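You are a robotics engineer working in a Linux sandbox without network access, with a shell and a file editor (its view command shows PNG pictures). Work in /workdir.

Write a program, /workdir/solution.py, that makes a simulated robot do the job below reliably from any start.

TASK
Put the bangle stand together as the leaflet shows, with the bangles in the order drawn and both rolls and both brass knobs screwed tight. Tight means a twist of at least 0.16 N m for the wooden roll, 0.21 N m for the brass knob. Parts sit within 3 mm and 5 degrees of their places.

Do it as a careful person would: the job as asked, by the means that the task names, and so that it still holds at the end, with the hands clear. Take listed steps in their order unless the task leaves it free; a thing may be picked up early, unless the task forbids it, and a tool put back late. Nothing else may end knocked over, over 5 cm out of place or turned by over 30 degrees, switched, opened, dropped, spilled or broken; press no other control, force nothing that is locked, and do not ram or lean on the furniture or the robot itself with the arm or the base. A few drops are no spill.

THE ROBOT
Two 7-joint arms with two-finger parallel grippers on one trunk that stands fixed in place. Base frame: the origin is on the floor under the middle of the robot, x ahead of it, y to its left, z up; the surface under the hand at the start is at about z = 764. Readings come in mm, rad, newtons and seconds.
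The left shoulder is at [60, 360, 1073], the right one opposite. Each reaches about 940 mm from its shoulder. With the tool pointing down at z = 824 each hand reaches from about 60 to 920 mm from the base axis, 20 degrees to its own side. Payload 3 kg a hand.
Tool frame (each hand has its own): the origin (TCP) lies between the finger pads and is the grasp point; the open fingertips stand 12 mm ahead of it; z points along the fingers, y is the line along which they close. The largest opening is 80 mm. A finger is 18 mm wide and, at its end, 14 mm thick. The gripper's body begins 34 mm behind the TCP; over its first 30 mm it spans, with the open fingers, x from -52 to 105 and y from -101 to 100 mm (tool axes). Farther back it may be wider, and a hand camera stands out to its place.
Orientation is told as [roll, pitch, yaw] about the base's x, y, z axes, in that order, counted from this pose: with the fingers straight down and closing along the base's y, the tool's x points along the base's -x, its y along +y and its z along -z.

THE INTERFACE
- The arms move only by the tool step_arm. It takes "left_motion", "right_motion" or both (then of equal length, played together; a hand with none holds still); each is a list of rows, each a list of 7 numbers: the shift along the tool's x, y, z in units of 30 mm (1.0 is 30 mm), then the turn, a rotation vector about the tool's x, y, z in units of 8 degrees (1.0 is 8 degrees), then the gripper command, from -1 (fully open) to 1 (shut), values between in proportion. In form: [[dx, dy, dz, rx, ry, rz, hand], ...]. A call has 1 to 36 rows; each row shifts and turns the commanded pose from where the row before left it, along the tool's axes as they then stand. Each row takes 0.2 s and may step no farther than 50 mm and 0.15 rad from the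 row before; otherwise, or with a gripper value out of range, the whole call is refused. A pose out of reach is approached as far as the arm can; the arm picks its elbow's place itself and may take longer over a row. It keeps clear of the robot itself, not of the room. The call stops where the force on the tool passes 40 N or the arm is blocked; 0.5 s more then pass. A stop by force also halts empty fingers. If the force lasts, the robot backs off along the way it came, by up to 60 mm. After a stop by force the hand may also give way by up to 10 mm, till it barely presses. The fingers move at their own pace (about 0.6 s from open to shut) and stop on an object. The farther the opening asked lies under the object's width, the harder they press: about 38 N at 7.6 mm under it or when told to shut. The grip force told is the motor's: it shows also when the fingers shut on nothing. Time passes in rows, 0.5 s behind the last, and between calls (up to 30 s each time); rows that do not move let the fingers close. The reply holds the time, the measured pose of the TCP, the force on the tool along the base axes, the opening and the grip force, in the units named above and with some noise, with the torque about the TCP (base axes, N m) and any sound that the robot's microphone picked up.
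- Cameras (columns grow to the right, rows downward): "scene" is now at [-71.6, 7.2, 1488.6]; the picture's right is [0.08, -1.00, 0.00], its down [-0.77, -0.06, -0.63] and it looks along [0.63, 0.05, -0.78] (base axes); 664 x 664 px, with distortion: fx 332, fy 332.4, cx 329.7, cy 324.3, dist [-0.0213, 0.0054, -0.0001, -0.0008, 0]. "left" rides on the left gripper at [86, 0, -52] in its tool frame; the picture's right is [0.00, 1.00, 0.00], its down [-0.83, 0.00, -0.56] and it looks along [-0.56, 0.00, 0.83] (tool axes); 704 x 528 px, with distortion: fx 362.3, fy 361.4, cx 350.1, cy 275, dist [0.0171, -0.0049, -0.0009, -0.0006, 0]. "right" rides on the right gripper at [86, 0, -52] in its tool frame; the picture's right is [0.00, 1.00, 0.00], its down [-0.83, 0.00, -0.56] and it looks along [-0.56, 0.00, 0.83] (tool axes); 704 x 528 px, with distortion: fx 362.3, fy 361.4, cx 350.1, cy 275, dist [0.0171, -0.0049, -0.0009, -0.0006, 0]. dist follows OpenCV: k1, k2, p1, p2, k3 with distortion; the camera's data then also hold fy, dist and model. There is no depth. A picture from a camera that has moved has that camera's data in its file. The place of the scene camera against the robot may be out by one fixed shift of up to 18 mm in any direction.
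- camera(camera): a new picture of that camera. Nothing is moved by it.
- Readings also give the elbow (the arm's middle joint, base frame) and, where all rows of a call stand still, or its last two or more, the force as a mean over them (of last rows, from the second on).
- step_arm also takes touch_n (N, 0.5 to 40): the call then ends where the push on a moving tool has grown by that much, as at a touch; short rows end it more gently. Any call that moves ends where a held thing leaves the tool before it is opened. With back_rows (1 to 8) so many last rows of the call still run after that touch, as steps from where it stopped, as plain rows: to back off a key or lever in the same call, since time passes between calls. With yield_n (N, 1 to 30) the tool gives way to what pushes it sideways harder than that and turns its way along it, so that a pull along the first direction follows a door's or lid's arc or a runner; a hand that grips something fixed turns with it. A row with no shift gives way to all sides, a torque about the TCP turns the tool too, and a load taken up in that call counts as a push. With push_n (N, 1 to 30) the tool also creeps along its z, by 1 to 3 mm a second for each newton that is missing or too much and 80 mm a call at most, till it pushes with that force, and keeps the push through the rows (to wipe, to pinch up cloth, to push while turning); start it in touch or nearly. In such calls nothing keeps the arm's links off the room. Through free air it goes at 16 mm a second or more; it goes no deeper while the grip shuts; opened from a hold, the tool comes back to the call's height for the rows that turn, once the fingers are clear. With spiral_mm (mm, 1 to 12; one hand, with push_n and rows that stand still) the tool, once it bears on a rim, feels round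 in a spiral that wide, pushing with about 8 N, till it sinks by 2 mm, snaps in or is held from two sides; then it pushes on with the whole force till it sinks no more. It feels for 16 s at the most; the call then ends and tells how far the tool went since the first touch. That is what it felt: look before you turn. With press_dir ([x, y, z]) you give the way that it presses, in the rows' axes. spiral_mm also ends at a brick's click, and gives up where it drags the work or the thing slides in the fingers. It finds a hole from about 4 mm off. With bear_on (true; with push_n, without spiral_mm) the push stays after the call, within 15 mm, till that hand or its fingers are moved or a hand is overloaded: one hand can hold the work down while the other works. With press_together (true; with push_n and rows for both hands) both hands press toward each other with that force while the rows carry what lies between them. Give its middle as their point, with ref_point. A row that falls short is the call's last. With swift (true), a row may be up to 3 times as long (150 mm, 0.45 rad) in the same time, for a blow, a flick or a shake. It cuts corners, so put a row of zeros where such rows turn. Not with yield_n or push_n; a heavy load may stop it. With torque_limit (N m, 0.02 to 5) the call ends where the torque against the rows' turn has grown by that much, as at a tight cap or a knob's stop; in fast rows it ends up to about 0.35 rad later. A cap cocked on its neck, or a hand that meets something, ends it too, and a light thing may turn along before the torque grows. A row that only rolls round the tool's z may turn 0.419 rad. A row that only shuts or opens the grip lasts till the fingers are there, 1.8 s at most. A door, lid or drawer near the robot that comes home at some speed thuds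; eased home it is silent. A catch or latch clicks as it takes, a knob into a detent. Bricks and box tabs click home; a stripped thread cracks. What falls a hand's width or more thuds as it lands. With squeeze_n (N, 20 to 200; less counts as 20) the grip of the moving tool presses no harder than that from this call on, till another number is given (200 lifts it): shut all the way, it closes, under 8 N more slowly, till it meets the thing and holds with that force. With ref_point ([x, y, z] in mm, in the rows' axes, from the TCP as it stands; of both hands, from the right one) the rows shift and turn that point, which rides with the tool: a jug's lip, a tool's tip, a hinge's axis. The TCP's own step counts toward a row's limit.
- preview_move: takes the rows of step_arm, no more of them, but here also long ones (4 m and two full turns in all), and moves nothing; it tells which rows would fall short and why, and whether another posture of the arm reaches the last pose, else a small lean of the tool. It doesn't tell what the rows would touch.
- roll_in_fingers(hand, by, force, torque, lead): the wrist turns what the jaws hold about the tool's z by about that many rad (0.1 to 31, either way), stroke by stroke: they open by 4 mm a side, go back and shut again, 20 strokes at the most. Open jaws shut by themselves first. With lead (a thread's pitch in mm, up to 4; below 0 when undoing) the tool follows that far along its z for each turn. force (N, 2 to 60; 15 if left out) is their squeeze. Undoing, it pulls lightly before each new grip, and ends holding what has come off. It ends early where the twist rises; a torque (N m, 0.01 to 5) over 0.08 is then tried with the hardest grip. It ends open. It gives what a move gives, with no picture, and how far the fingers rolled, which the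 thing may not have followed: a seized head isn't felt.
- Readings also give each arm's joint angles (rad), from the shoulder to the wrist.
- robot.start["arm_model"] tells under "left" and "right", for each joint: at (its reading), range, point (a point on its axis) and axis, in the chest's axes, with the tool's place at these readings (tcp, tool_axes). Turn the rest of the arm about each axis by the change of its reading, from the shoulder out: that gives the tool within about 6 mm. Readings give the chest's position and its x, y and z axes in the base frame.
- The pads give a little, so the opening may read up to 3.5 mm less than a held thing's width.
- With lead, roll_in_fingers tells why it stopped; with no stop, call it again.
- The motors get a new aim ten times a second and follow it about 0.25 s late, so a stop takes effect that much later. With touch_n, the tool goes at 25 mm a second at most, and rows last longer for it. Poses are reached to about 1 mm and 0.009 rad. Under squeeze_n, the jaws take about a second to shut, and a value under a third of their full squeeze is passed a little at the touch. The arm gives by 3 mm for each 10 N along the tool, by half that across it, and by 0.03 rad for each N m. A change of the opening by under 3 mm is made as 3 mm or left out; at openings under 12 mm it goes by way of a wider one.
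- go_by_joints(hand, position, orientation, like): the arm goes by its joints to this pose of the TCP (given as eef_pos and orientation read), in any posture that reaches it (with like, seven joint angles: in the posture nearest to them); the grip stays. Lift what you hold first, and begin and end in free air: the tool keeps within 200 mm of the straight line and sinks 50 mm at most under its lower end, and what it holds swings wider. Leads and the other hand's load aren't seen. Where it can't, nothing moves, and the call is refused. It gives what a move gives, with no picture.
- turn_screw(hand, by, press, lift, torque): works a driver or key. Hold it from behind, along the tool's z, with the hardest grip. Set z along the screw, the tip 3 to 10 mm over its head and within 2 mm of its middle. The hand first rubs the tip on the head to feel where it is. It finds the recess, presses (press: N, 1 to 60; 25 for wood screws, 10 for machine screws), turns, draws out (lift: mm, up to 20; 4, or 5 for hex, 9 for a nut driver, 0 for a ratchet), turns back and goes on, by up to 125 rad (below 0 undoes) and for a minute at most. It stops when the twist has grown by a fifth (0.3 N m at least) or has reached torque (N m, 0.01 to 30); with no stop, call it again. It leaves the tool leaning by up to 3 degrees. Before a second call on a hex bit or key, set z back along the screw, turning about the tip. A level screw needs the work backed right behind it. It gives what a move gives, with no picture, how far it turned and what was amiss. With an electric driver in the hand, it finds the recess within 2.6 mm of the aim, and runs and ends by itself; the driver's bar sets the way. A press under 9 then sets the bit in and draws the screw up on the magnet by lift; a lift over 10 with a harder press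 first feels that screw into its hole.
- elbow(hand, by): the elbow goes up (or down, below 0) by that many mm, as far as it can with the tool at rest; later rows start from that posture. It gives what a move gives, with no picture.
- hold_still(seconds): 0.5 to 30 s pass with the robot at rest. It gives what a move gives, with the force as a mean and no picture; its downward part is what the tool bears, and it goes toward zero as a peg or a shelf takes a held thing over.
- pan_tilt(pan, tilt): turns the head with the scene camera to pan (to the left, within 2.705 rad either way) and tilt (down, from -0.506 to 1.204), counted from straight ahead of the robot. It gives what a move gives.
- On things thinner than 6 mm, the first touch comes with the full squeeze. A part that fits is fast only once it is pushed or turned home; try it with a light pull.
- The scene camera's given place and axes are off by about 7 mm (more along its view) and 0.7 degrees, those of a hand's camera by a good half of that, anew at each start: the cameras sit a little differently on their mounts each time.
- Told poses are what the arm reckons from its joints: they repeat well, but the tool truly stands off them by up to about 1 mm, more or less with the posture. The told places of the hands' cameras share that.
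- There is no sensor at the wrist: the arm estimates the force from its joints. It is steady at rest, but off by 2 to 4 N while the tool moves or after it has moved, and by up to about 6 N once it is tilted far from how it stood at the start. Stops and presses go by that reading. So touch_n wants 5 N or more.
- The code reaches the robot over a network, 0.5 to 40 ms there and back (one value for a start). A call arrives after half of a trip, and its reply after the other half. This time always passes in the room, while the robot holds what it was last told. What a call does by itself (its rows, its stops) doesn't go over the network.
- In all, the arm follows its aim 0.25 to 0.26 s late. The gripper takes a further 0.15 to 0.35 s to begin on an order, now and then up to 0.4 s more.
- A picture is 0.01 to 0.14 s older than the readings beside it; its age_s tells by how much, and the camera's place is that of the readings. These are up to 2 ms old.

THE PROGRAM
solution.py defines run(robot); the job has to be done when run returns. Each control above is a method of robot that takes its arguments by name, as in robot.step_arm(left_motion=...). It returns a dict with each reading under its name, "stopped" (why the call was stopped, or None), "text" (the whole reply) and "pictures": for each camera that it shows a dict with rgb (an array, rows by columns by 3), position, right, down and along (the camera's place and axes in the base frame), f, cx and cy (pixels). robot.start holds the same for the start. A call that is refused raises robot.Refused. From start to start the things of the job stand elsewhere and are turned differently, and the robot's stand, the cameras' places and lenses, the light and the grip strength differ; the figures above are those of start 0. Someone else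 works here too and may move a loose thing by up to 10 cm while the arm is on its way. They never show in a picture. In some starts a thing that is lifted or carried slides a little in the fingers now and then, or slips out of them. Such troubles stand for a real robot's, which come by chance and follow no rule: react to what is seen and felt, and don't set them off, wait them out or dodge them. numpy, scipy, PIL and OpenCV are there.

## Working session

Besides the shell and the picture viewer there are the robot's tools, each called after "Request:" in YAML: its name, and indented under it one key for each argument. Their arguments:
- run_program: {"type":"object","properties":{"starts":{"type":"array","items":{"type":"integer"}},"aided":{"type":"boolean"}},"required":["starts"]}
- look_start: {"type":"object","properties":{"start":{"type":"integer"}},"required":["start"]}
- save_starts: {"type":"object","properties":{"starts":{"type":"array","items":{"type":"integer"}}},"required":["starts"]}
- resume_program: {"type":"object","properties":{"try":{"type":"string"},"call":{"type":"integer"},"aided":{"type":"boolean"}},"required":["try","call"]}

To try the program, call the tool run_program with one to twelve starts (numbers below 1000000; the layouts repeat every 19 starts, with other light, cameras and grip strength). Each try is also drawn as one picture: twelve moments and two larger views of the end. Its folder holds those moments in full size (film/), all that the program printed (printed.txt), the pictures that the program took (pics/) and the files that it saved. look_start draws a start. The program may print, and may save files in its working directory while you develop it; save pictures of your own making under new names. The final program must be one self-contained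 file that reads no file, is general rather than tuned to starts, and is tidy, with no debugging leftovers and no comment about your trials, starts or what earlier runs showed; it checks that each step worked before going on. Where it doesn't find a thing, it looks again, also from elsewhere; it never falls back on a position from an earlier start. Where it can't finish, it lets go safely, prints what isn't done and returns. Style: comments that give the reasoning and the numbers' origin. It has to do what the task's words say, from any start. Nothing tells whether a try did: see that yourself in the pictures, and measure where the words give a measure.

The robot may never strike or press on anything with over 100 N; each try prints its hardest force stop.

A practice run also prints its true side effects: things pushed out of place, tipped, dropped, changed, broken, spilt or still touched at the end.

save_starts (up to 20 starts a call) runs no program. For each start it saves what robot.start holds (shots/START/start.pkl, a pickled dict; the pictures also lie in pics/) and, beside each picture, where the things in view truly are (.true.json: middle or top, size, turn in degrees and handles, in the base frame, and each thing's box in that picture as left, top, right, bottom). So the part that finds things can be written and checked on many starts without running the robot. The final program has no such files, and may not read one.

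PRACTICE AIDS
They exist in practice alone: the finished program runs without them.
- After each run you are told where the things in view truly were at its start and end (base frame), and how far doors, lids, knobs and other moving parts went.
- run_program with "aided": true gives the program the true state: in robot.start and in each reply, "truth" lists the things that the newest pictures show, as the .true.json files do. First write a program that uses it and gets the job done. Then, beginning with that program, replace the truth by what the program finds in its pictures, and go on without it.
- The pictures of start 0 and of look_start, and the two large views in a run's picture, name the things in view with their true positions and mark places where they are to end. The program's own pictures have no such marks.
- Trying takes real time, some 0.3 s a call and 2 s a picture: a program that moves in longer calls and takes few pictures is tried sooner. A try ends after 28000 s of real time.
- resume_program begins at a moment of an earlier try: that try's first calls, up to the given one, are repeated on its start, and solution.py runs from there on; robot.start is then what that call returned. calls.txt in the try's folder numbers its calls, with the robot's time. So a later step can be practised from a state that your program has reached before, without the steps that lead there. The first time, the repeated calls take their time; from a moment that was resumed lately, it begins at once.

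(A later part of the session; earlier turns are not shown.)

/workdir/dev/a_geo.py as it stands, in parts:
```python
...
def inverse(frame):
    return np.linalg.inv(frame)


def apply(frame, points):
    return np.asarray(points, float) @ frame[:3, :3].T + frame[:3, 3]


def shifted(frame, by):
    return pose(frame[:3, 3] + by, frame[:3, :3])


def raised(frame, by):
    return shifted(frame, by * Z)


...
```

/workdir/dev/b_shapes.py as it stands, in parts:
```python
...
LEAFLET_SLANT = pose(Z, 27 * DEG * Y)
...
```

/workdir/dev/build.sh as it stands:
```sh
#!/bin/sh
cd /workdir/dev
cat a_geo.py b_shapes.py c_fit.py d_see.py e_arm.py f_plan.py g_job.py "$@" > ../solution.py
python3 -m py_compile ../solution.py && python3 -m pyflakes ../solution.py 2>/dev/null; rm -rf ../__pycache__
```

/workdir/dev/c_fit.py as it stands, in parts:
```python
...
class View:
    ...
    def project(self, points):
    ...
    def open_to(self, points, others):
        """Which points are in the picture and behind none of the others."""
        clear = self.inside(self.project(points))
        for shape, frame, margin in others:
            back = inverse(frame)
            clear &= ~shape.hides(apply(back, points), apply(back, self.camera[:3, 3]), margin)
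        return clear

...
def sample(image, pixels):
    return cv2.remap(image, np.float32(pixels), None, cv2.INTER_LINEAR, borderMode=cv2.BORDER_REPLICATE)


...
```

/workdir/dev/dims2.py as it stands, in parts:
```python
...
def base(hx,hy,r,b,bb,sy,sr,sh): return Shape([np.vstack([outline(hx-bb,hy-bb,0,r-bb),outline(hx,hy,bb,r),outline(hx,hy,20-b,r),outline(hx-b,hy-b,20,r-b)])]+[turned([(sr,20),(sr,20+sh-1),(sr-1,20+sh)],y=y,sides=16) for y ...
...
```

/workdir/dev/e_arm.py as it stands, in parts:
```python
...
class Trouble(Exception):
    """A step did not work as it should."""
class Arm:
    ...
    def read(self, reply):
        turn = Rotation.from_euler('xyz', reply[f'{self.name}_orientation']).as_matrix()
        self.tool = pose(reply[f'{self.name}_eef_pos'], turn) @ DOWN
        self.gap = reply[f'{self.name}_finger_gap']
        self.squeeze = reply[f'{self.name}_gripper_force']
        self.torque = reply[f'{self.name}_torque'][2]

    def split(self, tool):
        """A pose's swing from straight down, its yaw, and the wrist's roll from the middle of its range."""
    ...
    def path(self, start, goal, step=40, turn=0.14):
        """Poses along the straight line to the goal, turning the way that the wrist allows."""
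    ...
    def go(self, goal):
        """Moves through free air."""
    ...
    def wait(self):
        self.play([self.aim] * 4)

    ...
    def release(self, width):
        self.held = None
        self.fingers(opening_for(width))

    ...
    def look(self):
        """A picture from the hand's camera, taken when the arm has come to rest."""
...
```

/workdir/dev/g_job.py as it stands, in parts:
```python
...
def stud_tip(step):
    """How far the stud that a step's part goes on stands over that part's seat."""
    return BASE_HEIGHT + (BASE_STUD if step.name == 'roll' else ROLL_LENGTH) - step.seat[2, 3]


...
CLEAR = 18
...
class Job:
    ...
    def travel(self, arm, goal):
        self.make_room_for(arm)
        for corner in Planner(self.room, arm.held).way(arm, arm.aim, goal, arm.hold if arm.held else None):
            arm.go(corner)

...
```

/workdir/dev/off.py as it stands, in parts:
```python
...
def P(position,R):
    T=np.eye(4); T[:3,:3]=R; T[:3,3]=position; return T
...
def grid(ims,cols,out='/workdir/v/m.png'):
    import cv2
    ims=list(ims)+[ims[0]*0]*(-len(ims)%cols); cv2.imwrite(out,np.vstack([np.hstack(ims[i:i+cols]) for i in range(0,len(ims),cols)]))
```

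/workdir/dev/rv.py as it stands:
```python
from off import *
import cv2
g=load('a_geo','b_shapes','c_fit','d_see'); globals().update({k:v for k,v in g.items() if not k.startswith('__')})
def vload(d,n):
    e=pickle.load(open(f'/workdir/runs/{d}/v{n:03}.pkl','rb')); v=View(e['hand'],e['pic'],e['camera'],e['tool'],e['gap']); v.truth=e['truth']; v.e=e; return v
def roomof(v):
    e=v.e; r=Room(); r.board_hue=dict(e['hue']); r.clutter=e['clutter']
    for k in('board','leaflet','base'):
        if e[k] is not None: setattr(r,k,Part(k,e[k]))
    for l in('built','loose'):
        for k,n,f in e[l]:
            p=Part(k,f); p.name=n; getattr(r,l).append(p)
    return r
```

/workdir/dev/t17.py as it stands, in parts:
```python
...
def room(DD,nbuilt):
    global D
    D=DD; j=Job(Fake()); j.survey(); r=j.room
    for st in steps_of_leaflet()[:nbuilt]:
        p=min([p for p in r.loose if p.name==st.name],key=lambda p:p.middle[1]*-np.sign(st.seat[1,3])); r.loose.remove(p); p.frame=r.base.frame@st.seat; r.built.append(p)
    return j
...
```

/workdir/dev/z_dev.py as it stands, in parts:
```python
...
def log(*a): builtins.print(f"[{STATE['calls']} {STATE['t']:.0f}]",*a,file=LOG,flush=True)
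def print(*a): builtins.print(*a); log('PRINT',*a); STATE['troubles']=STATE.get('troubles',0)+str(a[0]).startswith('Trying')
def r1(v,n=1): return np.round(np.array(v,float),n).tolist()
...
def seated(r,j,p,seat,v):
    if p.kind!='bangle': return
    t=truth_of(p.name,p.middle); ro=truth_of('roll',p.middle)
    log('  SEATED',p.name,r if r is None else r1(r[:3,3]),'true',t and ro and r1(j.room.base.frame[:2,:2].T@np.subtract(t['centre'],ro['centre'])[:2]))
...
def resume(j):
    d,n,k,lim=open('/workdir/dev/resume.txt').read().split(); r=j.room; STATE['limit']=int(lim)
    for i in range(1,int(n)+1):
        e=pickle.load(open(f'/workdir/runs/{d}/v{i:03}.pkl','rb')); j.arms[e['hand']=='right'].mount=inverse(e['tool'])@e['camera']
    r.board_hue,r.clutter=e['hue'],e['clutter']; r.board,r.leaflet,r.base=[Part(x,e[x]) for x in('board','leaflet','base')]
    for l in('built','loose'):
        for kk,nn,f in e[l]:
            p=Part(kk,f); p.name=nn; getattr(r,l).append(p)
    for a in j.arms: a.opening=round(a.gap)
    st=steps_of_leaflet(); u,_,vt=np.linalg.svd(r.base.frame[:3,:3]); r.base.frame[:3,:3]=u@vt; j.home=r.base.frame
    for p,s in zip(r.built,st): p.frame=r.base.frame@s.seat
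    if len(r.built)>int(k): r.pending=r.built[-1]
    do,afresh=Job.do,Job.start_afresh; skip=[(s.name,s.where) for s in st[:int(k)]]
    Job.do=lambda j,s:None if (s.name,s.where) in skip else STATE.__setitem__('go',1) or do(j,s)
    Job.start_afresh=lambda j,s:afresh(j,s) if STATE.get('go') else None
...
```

```bash
cd /workdir/runs; sh() { awk -v a=$2 -v b=$3 '{n=substr($1,2)+0} n>=a && n<=b' $1/log.txt | cut -c1-230; }; grep -n "PRINT Try" 026_*/log.txt | cut -c1-120; n=$(grep "was stopped on its way" 026_start267/log.txt | head -1 | sed 's/\[\([0-9]*\).*/\1/'); sh 026_start267 $((n-6)) $((n+22))
```

```text
026_start267/log.txt:48:[29 72] PRINT Trying again, as the roll is not where it was.
026_start267/log.txt:931:[568 781] PRINT Trying again, as the green bangle slipped out of the fingers.
026_start267/log.txt:933:[569 782] PRINT Trying again, as the right arm was stopped on its way (stopped in row 2 (right 
026_start271/log.txt:577:[384 542] PRINT Trying again, as the red bangle slipped out of the fingers.
026_start282/log.txt:1138:[693 902] PRINT Trying again, as the bar slipped out of the fingers.
026_start282/log.txt:1176:[722 970] PRINT Trying again, as the fingers did not get the bar.
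[563 770]    . r 1 1s  [515.2, -300.3, 868.8] F [-1.4, -0.1, 0.9] Tz 0.02 g 70.0 0.1 q [-0.4, 0.1, 0.5, 2.5, -0.2, 0.5, 0.2]  
[564 774]    . r 21 8s {'touch_n': 8} [514.7, -300.2, 788.3] F [0.3, 1.3, 1.4] Tz 0.05 g 70.0 0.1 q [-0.3, 0.4, 0.3, 2.5, -0.4, 0.3, 0.4]  
[565 775]    . r 1 4s  [514.7, -300.2, 788.3] F [0.2, 1.2, 1.3] Tz 0.05 g 58.4 27.1 q [-0.3, 0.4, 0.3, 2.5, -0.4, 0.3, 0.4]  
[566 776]    . r 2 3s  [514.8, -301.2, 822.8] F [0.2, 2.2, 0.2] Tz 0.06 g 58.4 27.0 q [-0.4, 0.3, 0.5, 2.5, -0.3, 0.4, 0.3]  
[567 779]    . r 3 7s  [515.0, -300.1, 906.6] F [-0.7, 0.0, 0.4] Tz 0.02 g 58.4 27.2 q [-0.5, 0.0, 0.6, 2.5, -0.0, 0.6, 0.1]  
[568 781]    . r 6 6s  [448.6, -139.2, 906.8] F [-0.5, -0.5, 0.4] Tz 0.11 g 47.2 0.1 q [-0.2, -0.0, 0.8, 2.6, 0.0, 0.6, -0.1] stopped in row 6 (right hand): the held thing left the tool; the commanded pose is now the measured one 
[568 781] PRINT Trying again, as the green bangle slipped out of the fingers.
[569 782]    . r 9 1s  [436.0, -174.5, 925.3] F [0.3, 1.3, -0.2] Tz 0.05 g 47.2 0.1 q [-0.2, -0.2, 0.7, 2.6, 0.2, 0.6, -0.2] stopped in row 2 (right hand): the held thing left the tool; the commanded pose is now the measured one 
[569 782] PRINT Trying again, as the right arm was stopped on its way (stopped in row 2 (right hand): the held thing left the tool; the commanded pose is now the measured one).
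[570 784]    . r 8 4s  [330.3, -479.3, 1080.5] F [-0.5, 1.3, 0.1] Tz 0.05 g 47.2 0.0 q [-0.6, -0.8, 0.1, 2.8, 0.1, 1.2, -0.5]  
[571 785]    elbow right [330.4, -479.3, 1080.5] [-90.0, -253.9, 1343.1] [-0.6, -0.8, 0.1, 2.8, 0.1, 1.2, -0.5] None 3.1]|right hand out of reach, approached as far as the arm can: row 1|chest position: [0.0, 0.1, 1072.9]|chest ax
[572 786]    . l 1 2s  [330.3, 479.9, 1080.6] F [-0.1, 1.9, -0.5] Tz 0.09 g 80.0 0.1 q [-0.5, -0.8, 0.1, 2.8, 0.1, 1.2, -0.5]  
[573 788]    . l 7 3s  [523.5, 236.0, 1080.3] F [-0.5, -0.3, -3.0] Tz -0.04 g 80.0 0.1 q [-0.3, 0.2, 0.6, 1.8, 0.1, 1.8, 0.3]  
[574 789]    . l 1 1s  [523.5, 235.7, 1080.4] F [-0.9, -1.0, -2.0] Tz -0.04 g 80.0 0.0 q [-0.3, 0.2, 0.6, 1.8, 0.1, 1.7, 0.3]  
[575 789]   look 74 l[523.5, 235.7, 1080.4] sw[-0.0, 34.0] roll0.86
[576 790]    . l 4 2s  [673.7, 191.2, 1080.8] F [-1.0, 0.6, -1.3] Tz -0.05 g 80.0 0.1 q [-0.2, 0.5, 0.6, 1.4, -0.2, 1.5, 0.4]  
[577 791]    . l 1 1s  [673.7, 190.9, 1080.6] F [-0.3, 1.7, -2.6] Tz 0.07 g 80.0 0.0 q [-0.2, 0.5, 0.6, 1.4, -0.2, 1.5, 0.4]  
[578 791]   look 75 l[673.7, 190.9, 1080.6] sw[-0.0, 12.0] roll0.99
[579 793]    . l 10 5s  [330.2, 479.2, 1079.7] F [1.0, 0.9, -0.6] Tz -0.04 g 80.0 0.0 q [-0.5, -0.8, 0.1, 2.8, 0.1, 1.2, -0.5]  
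[580 794]    . r 1 2s  [330.6, -479.5, 1080.2] F [0.8, 1.4, 0.2] Tz 0.06 g 80.0 0.0 q [-0.6, -0.8, 0.1, 2.8, 0.1, 1.2, -0.5]  
[581 796]    . r 8 4s  [522.7, -194.4, 1080.4] F [-0.9, 1.3, 0.2] Tz 0.01 g 80.0 0.1 q [-0.3, 0.2, 0.6, 1.8, 0.1, 1.7, 0.4]  
[582 797]    . r 1 2s  [522.3, -195.1, 1079.7] F [0.0, 1.9, 0.5] Tz -0.02 g 80.0 0.0 q [-0.3, 0.2, 0.6, 1.8, 0.1, 1.7, 0.4]  
[583 797]   look 76 r[522.3, -195.1, 1079.7] sw[0.0, 34.0] roll-0.89
[584 798]    . r 4 2s  [672.4, -149.4, 1079.8] F [-0.2, 1.4, 1.0] Tz 0.04 g 80.0 0.0 q [-0.2, 0.5, 0.6, 1.4, -0.2, 1.5, 0.5]  
[585 799]    . r 1 1s  [672.8, -149.6, 1080.0] F [0.1, 1.4, 1.2] Tz 0.02 g 80.0 0.0 q [-0.2, 0.5, 0.6, 1.4, -0.2, 1.5, 0.5]  
[586 799]   look 77 r[672.8, -149.6, 1080.0] sw[-0.0, 12.0] roll-1.03
[587 803]    . r 11 6s  [331.1, -480.0, 1080.0] F [-0.1, 1.7, 1.3] Tz -0.01 g 80.0 0.2 q [-0.6, -0.8, 0.1, 2.8, 0.1, 1.2, -0.5]  
[587 803] SURVEY True real 2332 leaflet [834.0, 108.0, 898.0] L0 | base [544.0, 23.0, 783.0] L0 | roll [542.0, 81.0, 826.0] L0 | roll [546.0, -35.0, 826.0] L0 | red bangle [542.0, 81.0, 800.0] L0 | blue bangle [545.0, -35.0, 800.0
[587 803] STEP green bangle left real 2332
[588 803]  direct green bangle [447.0, -141.0, 780.0] r[447.2, -141.0, 787.9] sw[-0.0, 0.0] roll-1.04
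[589 834]    . r 1 3s  [330.1, -479.9, 1079.9] F [0.0, 1.6, 1.1] Tz 0.0 g 70.0 0.0 q [-0.6, -0.8, 0.1, 2.8, 0.1, 1.2, -0.5]  
[590 837]    . r 10 5s  [446.6, -141.1, 867.5] F [-0.2, 0.6, 1.3] Tz 0.04 g 70.0 0.1 q [-0.3, 0.1, 0.8, 2.6, -0.2, 0.5, 0.4]  
[591 838]    . r 1 1s  [446.7, -141.2, 867.5] F [-0.3, 0.8, 1.4] Tz 0.03 g 70.0 0.1 q [-0.3, 0.1, 0.8, 2.6, -0.2, 0.5, 0.4]  
```

```bash
cd /workdir/runs; sh() { awk -v a=$2 -v b=$3 '{n=substr($1,2)+0} n>=a && n<=b' $1/log.txt | cut -c1-200; }; n=$(grep "bar slipped" 026_start282/log.txt | head -1 | sed 's/\[\([0-9]*\).*/\1/'); sh 026_start282 $((n-3)) $((n+1)); n=$(grep "did not get the bar" 026_start282/log.txt | head -1 | sed 's/\[\([0-9]*\).*/\1/'); sh 026_start282 $((n-14)) $((n+1))
```

```text
[690 898]    . r 21 8s {'touch_n': 8} [689.0, -27.0, 788.4] F [1.1, -1.7, -0.4] Tz 0.07 g 42.9 0.0 q [0.3, 0.9, 0.3, 1.5, -0.3, 0.8, -0.2]  
[691 899]    . r 1 4s  [688.8, -27.5, 788.4] F [0.2, -2.2, 1.5] Tz 0.15 g 31.3 32.3 q [0.3, 0.9, 0.3, 1.5, -0.3, 0.8, -0.2]  
[692 900]    . r 2 4s  [688.7, -27.7, 822.4] F [1.8, 0.1, -1.7] Tz 0.03 g 31.3 31.6 q [0.3, 0.8, 0.3, 1.5, -0.3, 0.8, -0.2]  
[693 902]    . r 6 5s  [628.8, -29.3, 902.3] F [0.8, -0.5, -1.4] Tz 0.0 g 20.0 0.0 q [0.1, 0.6, 0.5, 1.8, -0.4, 0.9, -0.7] stopped in row 6 (right hand): the held thing left the tool; the commanded po
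[693 902] PRINT Trying again, as the bar slipped out of the fingers.
[694 905]    . r 13 6s  [329.7, -480.4, 1079.3] F [2.9, -0.1, 0.0] Tz 0.2 g 20.0 0.0 q [-0.5, -0.8, 0.1, 2.8, 0.1, 1.2, -0.5]  
[708 920]    . r 4 2s  [615.0, -248.9, 1080.0] F [0.9, -1.6, -0.2] Tz 0.05 g 80.0 0.0 q [-0.3, 0.2, 0.5, 1.8, -0.0, 1.4, 0.2]  
[709 921]    . r 1 1s  [614.9, -248.9, 1079.9] F [1.5, -1.6, 0.4] Tz 0.03 g 80.0 0.1 q [-0.3, 0.2, 0.5, 1.8, -0.0, 1.4, 0.2]  
[710 921]   look 91 r[614.9, -248.9, 1079.9] sw[0.0, 12.0] roll-0.93
[711 923]    . r 9 5s  [330.3, -480.2, 1079.7] F [1.6, 1.2, -0.6] Tz -0.04 g 80.0 0.1 q [-0.5, -0.8, 0.1, 2.8, 0.1, 1.2, -0.5]  
[711 923] SURVEY True real 2551 leaflet [882.0, 70.0, 899.0] L0 | base [551.0, -26.0, 784.0] L0 | roll [554.0, 32.0, 827.0] L0 | roll [548.0, -84.0, 827.0] L0 | red bangle [554.0, 32.0, 801.0] L0 | bl
[711 923] STEP bar top real 2551
[711 923]  direct bar [646.0, -28.0, 779.0] None
[713 923]  move bar [646.0, -28.0, 779.0] upright l[683.3, 22.5, 790.4] sw[-28.0, 10.0] roll-1.24 (80, 32)
[714 958]    . l 18 7s  [684.2, 22.1, 870.8] F [0.0, 0.7, 1.7] Tz -0.02 g 80.0 0.1 q [0.1, 0.8, 0.3, 1.6, 0.4, 0.9, -1.8]  
[715 959]    . l 1 3s  [683.1, 22.5, 870.4] F [-0.1, 0.0, 2.2] Tz 0.05 g 80.0 0.1 q [0.1, 0.8, 0.4, 1.6, 0.4, 0.9, -1.8]  
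[716 959]   look 92 l[683.1, 22.5, 870.4] sw[-28.0, 10.0] roll-1.24
[716 959]     fit1  0.80 moved[-0.6, -1.4, -0.7] 0.3deg bar@[645.6, -29.5, 778.3] lean0.1 err[-0.4, -0.5, -0.7] tilt0 yaw71.0 hd-19.3
[716 959]     fit1  0.81 moved[-0.1, -0.3, -3.2] 0.4deg bar@[645.5, -29.8, 778.1] lean0.5 err[-0.5, -0.8, -0.9] tilt0 yaw71.0 hd-19.3
[716 959]     fit1  0.81 moved[-0.7, -1.7, -1.0] 0.6deg bar@[645.5, -29.8, 778.1] lean0.5 err[-0.5, -0.8, -0.9] tilt0 yaw71.0 hd-19.3
[716 959]     fit1  0.80 moved[-0.0, -0.0, -0.7] 0.1deg bar@[645.6, -29.6, 778.3] lean0.1 err[-0.4, -0.6, -0.7] tilt0 yaw71.0 hd-19.3
[716 959]     fit1  0.81 moved[-0.1, -0.3, -3.2] 0.4deg bar@[645.5, -29.8, 778.1] lean0.5 err[-0.5, -0.8, -0.9] tilt0 yaw71.0 hd-19.3
[716 959]     fit1  0.81 moved[-0.2, -0.3, -0.2] 0.4deg bar@[645.4, -29.8, 778.1] lean0.5 err[-0.6, -0.8, -0.9] tilt0 yaw71.0 hd-19.3
[716 959]  direct bar [646.0, -30.0, 778.0] None
[718 959]  move bar [646.0, -30.0, 778.0] upright l[682.9, 20.9, 790.4] sw[-28.0, 10.0] roll-1.25 (80, 32)
[719 963]    . l 1 1s  [682.0, 20.8, 870.4] F [0.0, 0.4, 1.9] Tz -0.01 g 80.0 0.1 q [0.1, 0.8, 0.4, 1.6, 0.4, 0.9, -1.8]  
[720 968]    . l 21 14s {'touch_n': 8} [682.3, 20.4, 799.8] F [-0.7, 0.4, 2.5] Tz 0.06 g 80.0 0.1 q [0.1, 0.9, 0.3, 1.5, 0.4, 0.8, -1.8] stopped in row 21 (left hand): the force on the tool changed by
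[721 969]    . l 1 5s  [682.3, 20.5, 799.9] F [-0.9, 0.3, 2.3] Tz 0.07 g 80.0 0.1 q [0.1, 0.9, 0.4, 1.5, 0.4, 0.8, -1.8]  
[722 970]    . l 2 2s  [682.3, 21.6, 870.2] F [-0.4, 0.5, 0.1] Tz 0.06 g 80.0 0.1 q [0.1, 0.8, 0.4, 1.6, 0.4, 0.9, -1.8]  
[722 970] PRINT Trying again, as the fingers did not get the bar.
[723 974]    . l 18 7s  [328.5, 480.6, 1078.7] F [2.8, 2.0, -0.2] Tz 0.03 g 80.0 0.0 q [-0.5, -0.8, 0.0, 2.8, 0.0, 1.2, -0.4]  
```

```bash
cd /workdir/dev; export OMP_NUM_THREADS=1 OPENBLAS_NUM_THREADS=1; cat > /tmp/lf.py <<'E'
import sys; sys.path.insert(0,'/workdir/dev')
from rv import *
ims=[]
for D in sorted(glob.glob('/workdir/runs/02[3456]_*')):
    d=os.path.basename(D); L=vload(d,5).e['leaflet']
    zz,yy=np.mgrid[200:0:-1.0,210:-210:-1.0]; P=apply(L@LEAFLET_SLANT,np.dstack([0*yy,yy,zz])); acc=np.zeros(P.shape); w=np.zeros(P.shape[:2])
    for n in (2,4):
        v=vload(d,n); ok=v.open_to(P.reshape(-1,3),[(v.fingers,v.tool,25)]).reshape(w.shape); ww=ok/np.linalg.norm(P-v.camera[:3,3],axis=2)**30*1e70
        acc+=sample(np.float32(v.lens['rgb']),v.project(P))*ww[...,None]; w+=ww
    im=np.uint8(np.clip(1.3*acc/np.maximum(w,1e-40)[...,None],0,255))[:,:,::-1].copy(); cv2.putText(im,d[-3:],(2,14),0,.5,(0,0,255),2); ims.append(im)
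grid(ims,4)
E
python3 /tmp/lf.py
```

```text
(no output)
```

View /workdir/v/m.png

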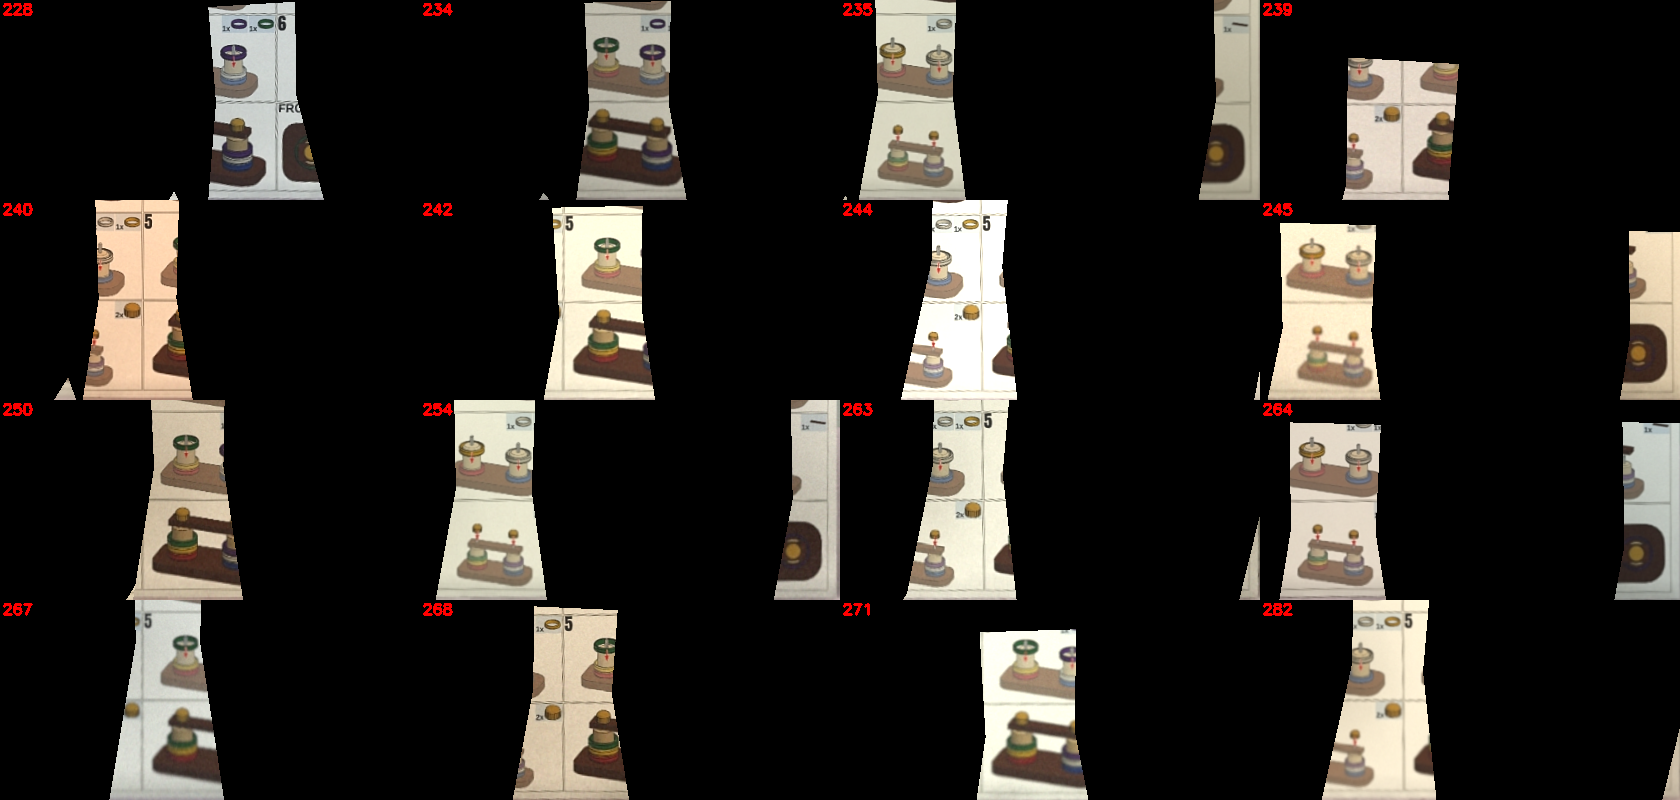

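```bash
cd /workdir/dev; cat x_drop.py; cat resume.txt; echo; grep -n "STEP\|  look" ../runs/026_start268/log.txt | awk '/STEP/{print prev; print} {prev=$0}' | cut -c1-100; ls ../runs | grep 02[012]; tail -5 ../runs/02[012]*/printed.txt | cut -c1-200; head -5 ../runs/026_start268/calls.txt | cut -c1-200
```

```text
def run(robot):
    import pickle
    dx, dy = map(float, open('/workdir/dev/exp.txt').read().split())
    arm = Arm(robot, 'left')
    e = pickle.load(open('/workdir/runs/019_start227/v041.pkl', 'rb')); arm.mount = inverse(e['tool']) @ e['camera']
    arm.opening = 47
    start = arm.aim
    arm.go(shifted(start, (dx, dy, 0)))
    arm.fingers(70); arm.wait()
    arm.go(raised(start, 12))
    for i, T in enumerate([raised(start, 12), raised(start, 40) @ pose(30 * Y)]):
        arm.go(T); v = arm.look()
        t = robot.camera(camera='left')['truth']
        pickle.dump(dict(hand='left', pic=v.lens, camera=v.camera, tool=v.tool, gap=v.gap, truth=t), open(f'v{i+1:03}.pkl', 'wb'))
    print([(x['name'], x['centre'], x['tilt']) for x in t if 'red' in x['name'] or 'roll' in x['name']])
011_start26 43 2 2000

21:[21 31]   look 4 r[700.4, -190.2, 1080.5] sw[0.0, 12.0] roll-0.98
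24:[22 34] STEP roll left real 198
222:[153 239]   look 20 l[604.0, 25.9, 863.5] sw[-0.0, -0.0] roll1.86
229:[153 239] STEP roll right real 840
450:[295 431]   look 36 r[596.8, -87.2, 863.0] sw[-0.0, 0.0] roll1.96
457:[295 431] STEP red bangle left real 1476
556:[360 512]   look 45 l[654.0, 98.8, 839.5] sw[-54.0, 37.0] roll0.82
567:[360 512] STEP blue bangle right real 1627
674:[424 596]   look 54 r[642.5, -159.1, 839.4] sw[55.0, 36.0] roll-0.78
685:[424 596] STEP yellow bangle left real 1780
791:[491 682]   look 63 l[654.4, 99.3, 839.3] sw[-54.0, 38.0] roll0.80
802:[491 682] STEP white bangle right real 1937
855:[522 723]   look 68 l[594.1, -88.2, 904.6] sw[-0.0, 1.0] roll-0.01
866:[522 723] STEP green bangle left real 2029
977:[597 816]   look 77 l[653.4, 98.8, 838.6] sw[-54.0, 37.0] roll0.82
988:[597 816] STEP purple bangle right real 2259
1104:[673 910]   look 86 r[642.7, -159.2, 839.9] sw[55.0, 36.0] roll-0.78
1115:[673 910] STEP bar top real 2487
1163:[703 944]   look 91 r[600.6, -28.0, 904.1] sw[0.0, -0.0] roll0.16
1169:[703 944] STEP knob left real 2577
1537:[937 1248]   look 114 l[596.1, 29.7, 896.9] sw[-0.0, 0.0] roll1.89
1546:[937 1248] STEP knob right real 3702
1792:[1091 1468]   look 130 r[597.2, -86.6, 897.6] sw[0.0, 0.0] roll1.52
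1801:[1091 1468] STEP centring of the bangles left real 4352
1852:[1134 1524]   look 134 l[649.4, 97.1, 838.8] sw[-52.0, 40.0] roll0.78
1863:[1134 1524] STEP centring of the bangles right real 4452
020_start227
021_start227
022_start227
1 1.3 s step_arm
2 3.8 s step_arm
3 4.7 s elbow
4 5.5 s step_arm
5 7.4 s step_armtail: option used in invalid context -- 5
```

```bash
cd /workdir/runs; for d in 020 021 022; do cat ${d}_start227/printed.txt | cut -c1-400; ls ${d}_start227 | tr '\n' ' '; echo; done; cat ../dev/exp.txt; sh() { awk -v a=$2 -v b=$3 '{n=substr($1,2)+0} n>=a && n<=b' $1/log.txt | sed 's/ F \[.*//' | grep -v fit | cut -c1-150; }; sh 026_start268 295 330
```

```text
[('red bangle', [544.0, 82.0, 800.0], 0), ('wooden roll', [546.0, 79.0, 838.0], 0), ('wooden roll', [548.0, -37.0, 838.0], 0)]
calls.txt film film.png pics printed.txt solution.py v001.pkl v002.pkl 
[('red bangle', [540.0, 78.0, 846.0], 45), ('wooden roll', [547.0, 79.0, 838.0], 0), ('wooden roll', [548.0, -37.0, 838.0], 0)]
calls.txt film film.png pics printed.txt solution.py v001.pkl v002.pkl 
[('red bangle', [547.0, 16.0, 800.0], 180), ('wooden roll', [547.0, 79.0, 838.0], 0), ('wooden roll', [548.0, -37.0, 838.0], 0)]
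calls.txt film film.png pics printed.txt solution.py v001.pkl v002.pkl 
0 -33
[295 431]   look 36 r[596.8, -87.2, 863.0] sw[-0.0, 0.0] roll1.96
[295 431]  ONSTAND roll [1.0, -0.3, -0.0] lean0.1 screwed25.57
[295 431] PRINT The right roll took twists of 0.34 0.46 N m.
[295 431] DONE base@[600.0, -28.7, 788.4] lean0.1 err[-0.0, 0.3, -0.6] tilt0 yaw-95.0 | roll@[595.2, -86.4, 837.0] lean0.1 err[-0.8, 0.6, -1.0] tilt0 
[295 431] STEP red bangle left real 1476
[296 431]  direct red bangle [611.0, -211.0, 780.0] r[611.0, -210.9, 787.7] sw[-0.0, 0.0] roll1.05
[297 433]    . r 1 2s  [596.8, -87.2, 863.1]
[298 434]    . r 2 2s  [596.3, -87.6, 911.0]
[299 436]    . r 8 4s  [610.8, -211.4, 911.8]
[300 437]    . r 1 1s  [610.4, -211.1, 867.9]
[301 438]    . r 1 1s  [610.4, -211.2, 868.1]
[302 438]   look 37 r[610.4, -211.2, 868.1] sw[-0.0, 0.0] roll1.05
[303 438]  direct red bangle [611.0, -210.0, 779.0] r[610.6, -210.2, 787.5] sw[0.0, 0.0] roll1.05
[304 439]    . r 1 1s  [610.4, -211.2, 868.1]
[305 444]    . r 21 8s {'touch_n': 8} [610.2, -210.8, 788.5]
[306 445]    . r 1 3s  [610.3, -211.0, 787.7]
[307 446]    . r 2 3s  [609.7, -210.7, 823.2]
[308 448]    . r 3 5s  [610.3, -210.7, 905.7]
[309 450]    . r 5 4s  [486.6, -180.4, 906.8]
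[310 452]    . r 8 5s  [505.2, 37.4, 906.7]
[311 453]    . r 4 3s  [612.4, 27.4, 913.8]
[312 454]    . r 1 1s  [612.4, 27.2, 913.9]
[313 454]   look 38 r[612.4, 27.2, 913.9] sw[-0.0, 0.0] roll0.01
[313 454]   held True tcp [-0.3, 0.7, 14.7] tilt0.7
[314 455]    . r 1 2s  [598.0, 30.9, 913.4]
[315 456]    . r 1 1s  [597.6, 30.7, 913.9]
[316 456]   look 39 r[597.6, 30.7, 913.9] sw[0.0, 1.0] roll0.00
[316 456]   held True tcp [-0.3, 0.7, 14.6] tilt0.7
[317 457]    . r 1 2s  [605.2, 29.3, 914.2]
[318 458]    . r 1 1s  [605.1, 29.3, 914.1]
[319 458]   look 40 r[605.1, 29.3, 914.1] sw[0.0, 1.0] roll0.01
[319 458]   held True tcp [-0.3, 0.7, 14.6] tilt0.7
[320 459]    . r 1 2s  [605.1, 29.5, 899.8]
[321 460]    . r 1 2s  [605.6, 29.5, 900.0]
[322 463]    . r 13 6s {'touch_n': 8} [605.0, 29.2, 852.1]
[322 463]  CAMEDOWN sunk 44.0 aim (0, 0) xy [0.1, 0.6] red bangle@[604.8, 28.5, 844.5] lean0.3 err[-0.2, -1.5, 0.5] tilt1 yaw-130.0 | roll@[605.1, 29.
[323 464]    . r 1 3s  [605.0, 29.2, 852.1]
[324 465]    . r 1 1s  [605.3, 29.1, 863.8]
[325 465]    . r 1 1s  [604.9, 27.8, 903.6]
[326 466]    . r 1 1s  [604.7, 28.6, 904.0]
[327 466]   look 41 r[604.7, 28.6, 904.0] sw[1.0, 1.0] roll0.02
[327 466]   SEATED red bangle [-0.0, 2.2, 0.0] true [-0.2, 2.0]
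[327 466]  ONSTAND red bangle [-0.0, 2.2, 0.0] lean0.0 screwed25.57
[327 466]  PINCHPLAN [('right', -30), ('left', -120)]
[327 466]  PINCHPLAN [('right', -30), ('left', -120)]
[328 471]    . r 14 7s  [329.9, -479.3, 1083.1]
[329 472]    . r 1 1s  [330.7, -480.9, 1080.7]
[330 472]    elbow right [330.8, -480.9, 1080.7] [-112.8, -309.9, 1345.0] [-0.3, -0.8, -0.1, 2.8, -0.1, 1.2, -0.4] None .0]|right hand out of reach, a
```

```bash
cd /workdir/dev; cat > x_drop.py <<'E'


# forced drops over the stand; /workdir/dev/exp.txt holds one line per run: "name:dx:dy name:dx:dy ..."
_lines=open('/workdir/dev/exp.txt').read().strip().split('\n'); open('/workdir/dev/exp.txt','w').write('\n'.join(_lines[1:])+'\n')
DROPS=[x.split(':') for x in _lines[0].split()]; log('DROPS',DROPS)
_lu=Job.line_up
def lu(j,arm,step):
    if not DROPS: log('LIMIT'); sys.exit('done')
    if step.name.startswith(DROPS[0][0]):
        n,dx,dy=DROPS.pop(0); STATE['troubles']=0; STATE['most']=3; part=arm.held
        j.travel(arm,shifted(raised(j.seated(arm,step),stud_tip(step)+CLEAR),j.room.base.frame[:3,:3]@(float(dx),float(dy),0)))
        arm.release(arm.taken.width+10); arm.wait(); arm.go(raised(arm.aim,30)); arm.look()
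        B=inverse(j.room.base.frame); print('DROPPED',n,dx,dy,[(r1(apply(B,t['centre']),0),t['tilt']) for t in STATE['truth'] if t['name'].endswith(part.name)])
        raise Trouble('of a forced drop')
    _lu(j,arm,step)
Job.line_up=lu
E
cat > exp.txt <<'E'
white:-16:0 green:-28:0 purple:-42:0 bar:-25:0
green:0:20 purple:0:-34 bar:-45:0
white:-50:0 green:0:44 purple:-22:0 knob:-10:0
white:-34:0 green:-14:0 purple:0:-55 knob:-22:0
E
echo "026_start268 63 5 900" > resume.txt; ./build.sh z_dev.py x_drop.py
```

```text
(no output)
```

Request:
resume_program:
  try: "026_start268"
  call: 491
  aided: true

```text
start 268: the program crashed; ended at 1201 s after 300 calls; force stops 0; side effects: bs bar is still touched; picture: runs/027_start268/film.png
truly, at the start (base frame, mm): bangle stand base middle [595.0, -30.0, 789.0], turned -90.0 degrees; top bar middle [719.0, -66.0, 779.0], turned -105.0 degrees; red bangle middle [610.0, -210.0, 780.0], turned -90.0 degrees; yellow bangle middle [520.0, 245.0, 780.0], turned -90.0 degrees; green bangle middle [469.0, -352.0, 780.0], turned 70.0 degrees; blue bangle middle [610.0, 150.0, 780.0], turned -90.0 degrees; white bangle middle [445.0, -175.0, 777.0], turned -88.0 degrees; purple bangle middle [615.0, 245.0, 780.0], turned -90.0 degrees; wooden roll middle [772.0, 74.0, 794.0], turned 157.0 degrees; wooden roll middle [765.0, -249.0, 794.0], turned 133.0 degrees; brass knob middle [705.0, 220.0, 783.0], turned -90.0 degrees; brass knob middle [705.0, -280.0, 783.0], turned -90.0 degrees; bangle stand kit board middle [630.0, -30.0, 768.0], turned -90.0 degrees; rubber mallet middle [710.0, -500.0, 793.0], turned 6.0 degrees; right tool box catch middle [688.0, -677.0, 896.0], turned to 0.0 degrees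 (shut 0.0, open 100.0)
truly, at the end (base frame, mm): bangle stand base middle [600.0, -29.0, 789.0], turned -95.0 degrees; top bar middle [445.0, -23.0, 812.0], turned -57.0 degrees; red bangle middle [608.0, 29.0, 800.0], turned -132.0 degrees; yellow bangle middle [607.0, 28.0, 814.0], turned -168.0 degrees; green bangle middle [606.0, 28.0, 828.0], turned -58.0 degrees; blue bangle middle [595.0, -87.0, 800.0], turned -132.0 degrees; white bangle middle [595.0, -86.0, 814.0], turned 22.0 degrees; purple bangle middle [596.0, -87.0, 828.0], turned 33.0 degrees; wooden roll middle [605.0, 29.0, 838.0], turned -135.0 degrees; wooden roll middle [596.0, -87.0, 838.0], turned 167.0 degrees; brass knob middle [706.0, -280.0, 783.0], turned -90.0 degrees; bangle stand kit board middle [631.0, -30.0, 768.0], turned -90.0 degrees; yellow t-shirt middle [426.0, -678.0, 775.0], its own corners (two of the hem, then the upper outer ends) [[536.0, -650.0, 777.0], [535.0, -725.0, 772.0], [456.0, -744.0, 773.0], [455.0, -614.0, 775.0]], the middle of its top edge [538.0, -673.0, 773.0], 29% lying open; right tool box catch middle [688.0, -677.0, 896.0], turned to 0.0 degrees (shut 0.0, open 100.0)
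truly, parts that move: right tool box catch turns from 0 (shut) to 100 (open) degrees: 0 at the start, 0 to 0 on the way, 0 at the end
DROPPED white -16 0 [([1.0, -54.0, 42.0], 0)]
Trying again, as of a forced drop.
DROPPED green -28 0 [([-91.0, 52.0, 8.0], 180)]
Trying again, as of a forced drop.
DROPPED purple -42 0 [([-143.0, -84.0, 5.0], 166)]
Trying again, as of a forced drop.
DROPPED bar -25 0 [([-153.0, -7.0, 5.0], 7)]
Trying again, as of a forced drop.
done
```

Request:
resume_program:
  try: "026_start268"
  call: 491
  aided: true

```text
start 268: the program crashed; ended at 1137 s after 287 calls; force stops 0; side effects: bs bar is still touched; picture: runs/028_start268/film.png
truly, at the start (base frame, mm): bangle stand base middle [595.0, -30.0, 789.0], turned -90.0 degrees; top bar middle [719.0, -66.0, 779.0], turned -105.0 degrees; red bangle middle [610.0, -210.0, 780.0], turned -90.0 degrees; yellow bangle middle [520.0, 245.0, 780.0], turned -90.0 degrees; green bangle middle [469.0, -352.0, 780.0], turned 70.0 degrees; blue bangle middle [610.0, 150.0, 780.0], turned -90.0 degrees; white bangle middle [445.0, -175.0, 777.0], turned -88.0 degrees; purple bangle middle [615.0, 245.0, 780.0], turned -90.0 degrees; wooden roll middle [772.0, 74.0, 794.0], turned 157.0 degrees; wooden roll middle [765.0, -249.0, 794.0], turned 133.0 degrees; brass knob middle [705.0, 220.0, 783.0], turned -90.0 degrees; brass knob middle [705.0, -280.0, 783.0], turned -90.0 degrees; bangle stand kit board middle [630.0, -30.0, 768.0], turned -90.0 degrees; rubber mallet middle [710.0, -500.0, 793.0], turned 6.0 degrees; right tool box catch middle [688.0, -677.0, 896.0], turned to 0.0 degrees (shut 0.0, open 100.0)
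truly, at the end (base frame, mm): bangle stand base middle [600.0, -29.0, 789.0], turned -95.0 degrees; top bar middle [479.0, -6.0, 814.0], turned -104.0 degrees; red bangle middle [605.0, 29.0, 800.0], turned -130.0 degrees; yellow bangle middle [606.0, 28.0, 814.0], turned -167.0 degrees; green bangle middle [607.0, 36.0, 846.0], turned 166.0 degrees; blue bangle middle [595.0, -87.0, 800.0], turned -132.0 degrees; white bangle middle [596.0, -87.0, 814.0], turned 9.0 degrees; purple bangle middle [595.0, -87.0, 828.0], turned 88.0 degrees; wooden roll middle [605.0, 29.0, 838.0], turned -135.0 degrees; wooden roll middle [596.0, -87.0, 838.0], turned 167.0 degrees; brass knob middle [706.0, 220.0, 783.0], turned -90.0 degrees; brass knob middle [706.0, -280.0, 783.0], turned -90.0 degrees; bangle stand kit board middle [631.0, -30.0, 768.0], turned -90.0 degrees
truly, parts that move: right tool box catch turns from 0 (shut) to 100 (open) degrees: 0 at the start, 0 to 0 on the way, 0 at the end
DROPPED green 0 20 [([0.0, 65.0, 74.0], 49)]
Trying again, as of a forced drop.
DROPPED purple 0 -34 [([0.0, -154.0, 7.0], 180)]
Trying again, as of a forced drop.
DROPPED bar -45 0 [([-89.0, -9.0, 6.0], 180)]
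Trying again, as of a forced drop.
done
```

Request:
resume_program:
  try: "026_start268"
  call: 491
  aided: true

```text
start 268: the program crashed; ended at 1170 s after 332 calls; force stops 0; side effects: none; picture: runs/029_start268/film.png
truly, at the start (base frame, mm): bangle stand base middle [595.0, -30.0, 789.0], turned -90.0 degrees; top bar middle [719.0, -66.0, 779.0], turned -105.0 degrees; red bangle middle [610.0, -210.0, 780.0], turned -90.0 degrees; yellow bangle middle [520.0, 245.0, 780.0], turned -90.0 degrees; green bangle middle [469.0, -352.0, 780.0], turned 70.0 degrees; blue bangle middle [610.0, 150.0, 780.0], turned -90.0 degrees; white bangle middle [445.0, -175.0, 777.0], turned -88.0 degrees; purple bangle middle [615.0, 245.0, 780.0], turned -90.0 degrees; wooden roll middle [772.0, 74.0, 794.0], turned 157.0 degrees; wooden roll middle [765.0, -249.0, 794.0], turned 133.0 degrees; brass knob middle [705.0, 220.0, 783.0], turned -90.0 degrees; brass knob middle [705.0, -280.0, 783.0], turned -90.0 degrees; bangle stand kit board middle [630.0, -30.0, 768.0], turned -90.0 degrees; rubber mallet middle [710.0, -500.0, 793.0], turned 6.0 degrees; right tool box catch middle [688.0, -677.0, 896.0], turned to 0.0 degrees (shut 0.0, open 100.0)
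truly, at the end (base frame, mm): bangle stand base middle [600.0, -30.0, 789.0], turned -95.0 degrees; top bar middle [492.0, -166.0, 779.0], turned -93.0 degrees; red bangle middle [605.0, 27.0, 800.0], turned -130.0 degrees; yellow bangle middle [606.0, 27.0, 814.0], turned -168.0 degrees; green bangle middle [605.0, 27.0, 828.0], turned 134.0 degrees; blue bangle middle [595.0, -88.0, 800.0], turned -132.0 degrees; white bangle middle [596.0, -88.0, 814.0], turned 103.0 degrees; purple bangle middle [591.0, -89.0, 845.0], turned -174.0 degrees; wooden roll middle [605.0, 28.0, 838.0], turned -135.0 degrees; wooden roll middle [595.0, -88.0, 838.0], turned 167.0 degrees; brass knob middle [706.0, 220.0, 783.0], turned -90.0 degrees; brass knob middle [706.0, -280.0, 783.0], turned -90.0 degrees; bangle stand kit board middle [631.0, -30.0, 768.0], turned -90.0 degrees
truly, parts that move: right tool box catch turns from 0 (shut) to 100 (open) degrees: 0 at the start, 0 to 0 on the way, 0 at the end
DROPPED white -50 0 [([-198.0, -36.0, -1.0], 180)]
Trying again, as of a forced drop.
DROPPED green 0 44 [([11.0, 212.0, 8.0], 0)]
Trying again, as of a forced drop.
DROPPED purple -22 0 [([-7.0, -60.0, 73.0], 45)]
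Trying again, as of a forced drop.
Trying again, as the bar has slid in the fingers.
Trying again, as the bar slipped out of the fingers.
limit
```

Request:
resume_program:
  try: "026_start268"
  call: 491
  aided: true

```text
start 268: the program crashed; ended at 1237 s after 386 calls; force stops 0; side effects: bs knob0 on the floor; picture: runs/030_start268/film.png
truly, at the start (base frame, mm): bangle stand base middle [595.0, -30.0, 789.0], turned -90.0 degrees; top bar middle [719.0, -66.0, 779.0], turned -105.0 degrees; red bangle middle [610.0, -210.0, 780.0], turned -90.0 degrees; yellow bangle middle [520.0, 245.0, 780.0], turned -90.0 degrees; green bangle middle [469.0, -352.0, 780.0], turned 70.0 degrees; blue bangle middle [610.0, 150.0, 780.0], turned -90.0 degrees; white bangle middle [445.0, -175.0, 777.0], turned -88.0 degrees; purple bangle middle [615.0, 245.0, 780.0], turned -90.0 degrees; wooden roll middle [772.0, 74.0, 794.0], turned 157.0 degrees; wooden roll middle [765.0, -249.0, 794.0], turned 133.0 degrees; brass knob middle [705.0, 220.0, 783.0], turned -90.0 degrees; brass knob middle [705.0, -280.0, 783.0], turned -90.0 degrees; bangle stand kit board middle [630.0, -30.0, 768.0], turned -90.0 degrees; rubber mallet middle [710.0, -500.0, 793.0], turned 6.0 degrees; right tool box catch middle [688.0, -677.0, 896.0], turned to 0.0 degrees (shut 0.0, open 100.0)
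truly, at the end (base frame, mm): bangle stand base middle [600.0, -29.0, 789.0], turned -95.0 degrees; top bar middle [600.0, -29.0, 865.0], turned -95.0 degrees; red bangle middle [606.0, 29.0, 800.0], turned -130.0 degrees; yellow bangle middle [607.0, 28.0, 814.0], turned -167.0 degrees; green bangle middle [610.0, 28.0, 828.0], turned 71.0 degrees; blue bangle middle [595.0, -87.0, 800.0], turned -132.0 degrees; white bangle middle [595.0, -86.0, 814.0], turned -141.0 degrees; purple bangle middle [596.0, -86.0, 828.0], turned -172.0 degrees; wooden roll middle [605.0, 29.0, 838.0], turned -135.0 degrees; wooden roll middle [596.0, -87.0, 838.0], turned 167.0 degrees; brass knob middle [706.0, -280.0, 783.0], turned -90.0 degrees; bangle stand kit board middle [631.0, -30.0, 768.0], turned -90.0 degrees; bangle stand leaflet middle [943.0, 92.0, 897.0], turned -86.0 degrees; yellow t-shirt middle [426.0, -678.0, 775.0], its own corners (two of the hem, then the upper outer ends) [[536.0, -650.0, 777.0], [535.0, -725.0, 772.0], [456.0, -744.0, 773.0], [455.0, -614.0, 775.0]], the middle of its top edge [538.0, -673.0, 773.0], 29% lying open; right tool box catch middle [688.0, -677.0, 896.0], turned to 0.0 degrees (shut 0.0, open 100.0)
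truly, parts that move: right tool box catch turns from 0 (shut) to 100 (open) degrees: 0 at the start, 0 to 0 on the way, 0 at the end
DROPPED white -34 0 [([-92.0, -56.0, 8.0], 180)]
Trying again, as of a forced drop.
DROPPED green -14 0 [([5.0, 59.0, 55.0], 0)]
Trying again, as of a forced drop.
DROPPED purple 0 -55 [([1.0, -178.0, 7.0], 180)]
Trying again, as of a forced drop.
DROPPED knob -22 0 [([-281.0, 399.0, -759.0], 85), ([126.0, -242.0, 11.0], 0)]
Trying again, as of a forced drop.
Trying again, as the knob is not on its seat.
Trying again, as the knob is not on its seat.
limit
```

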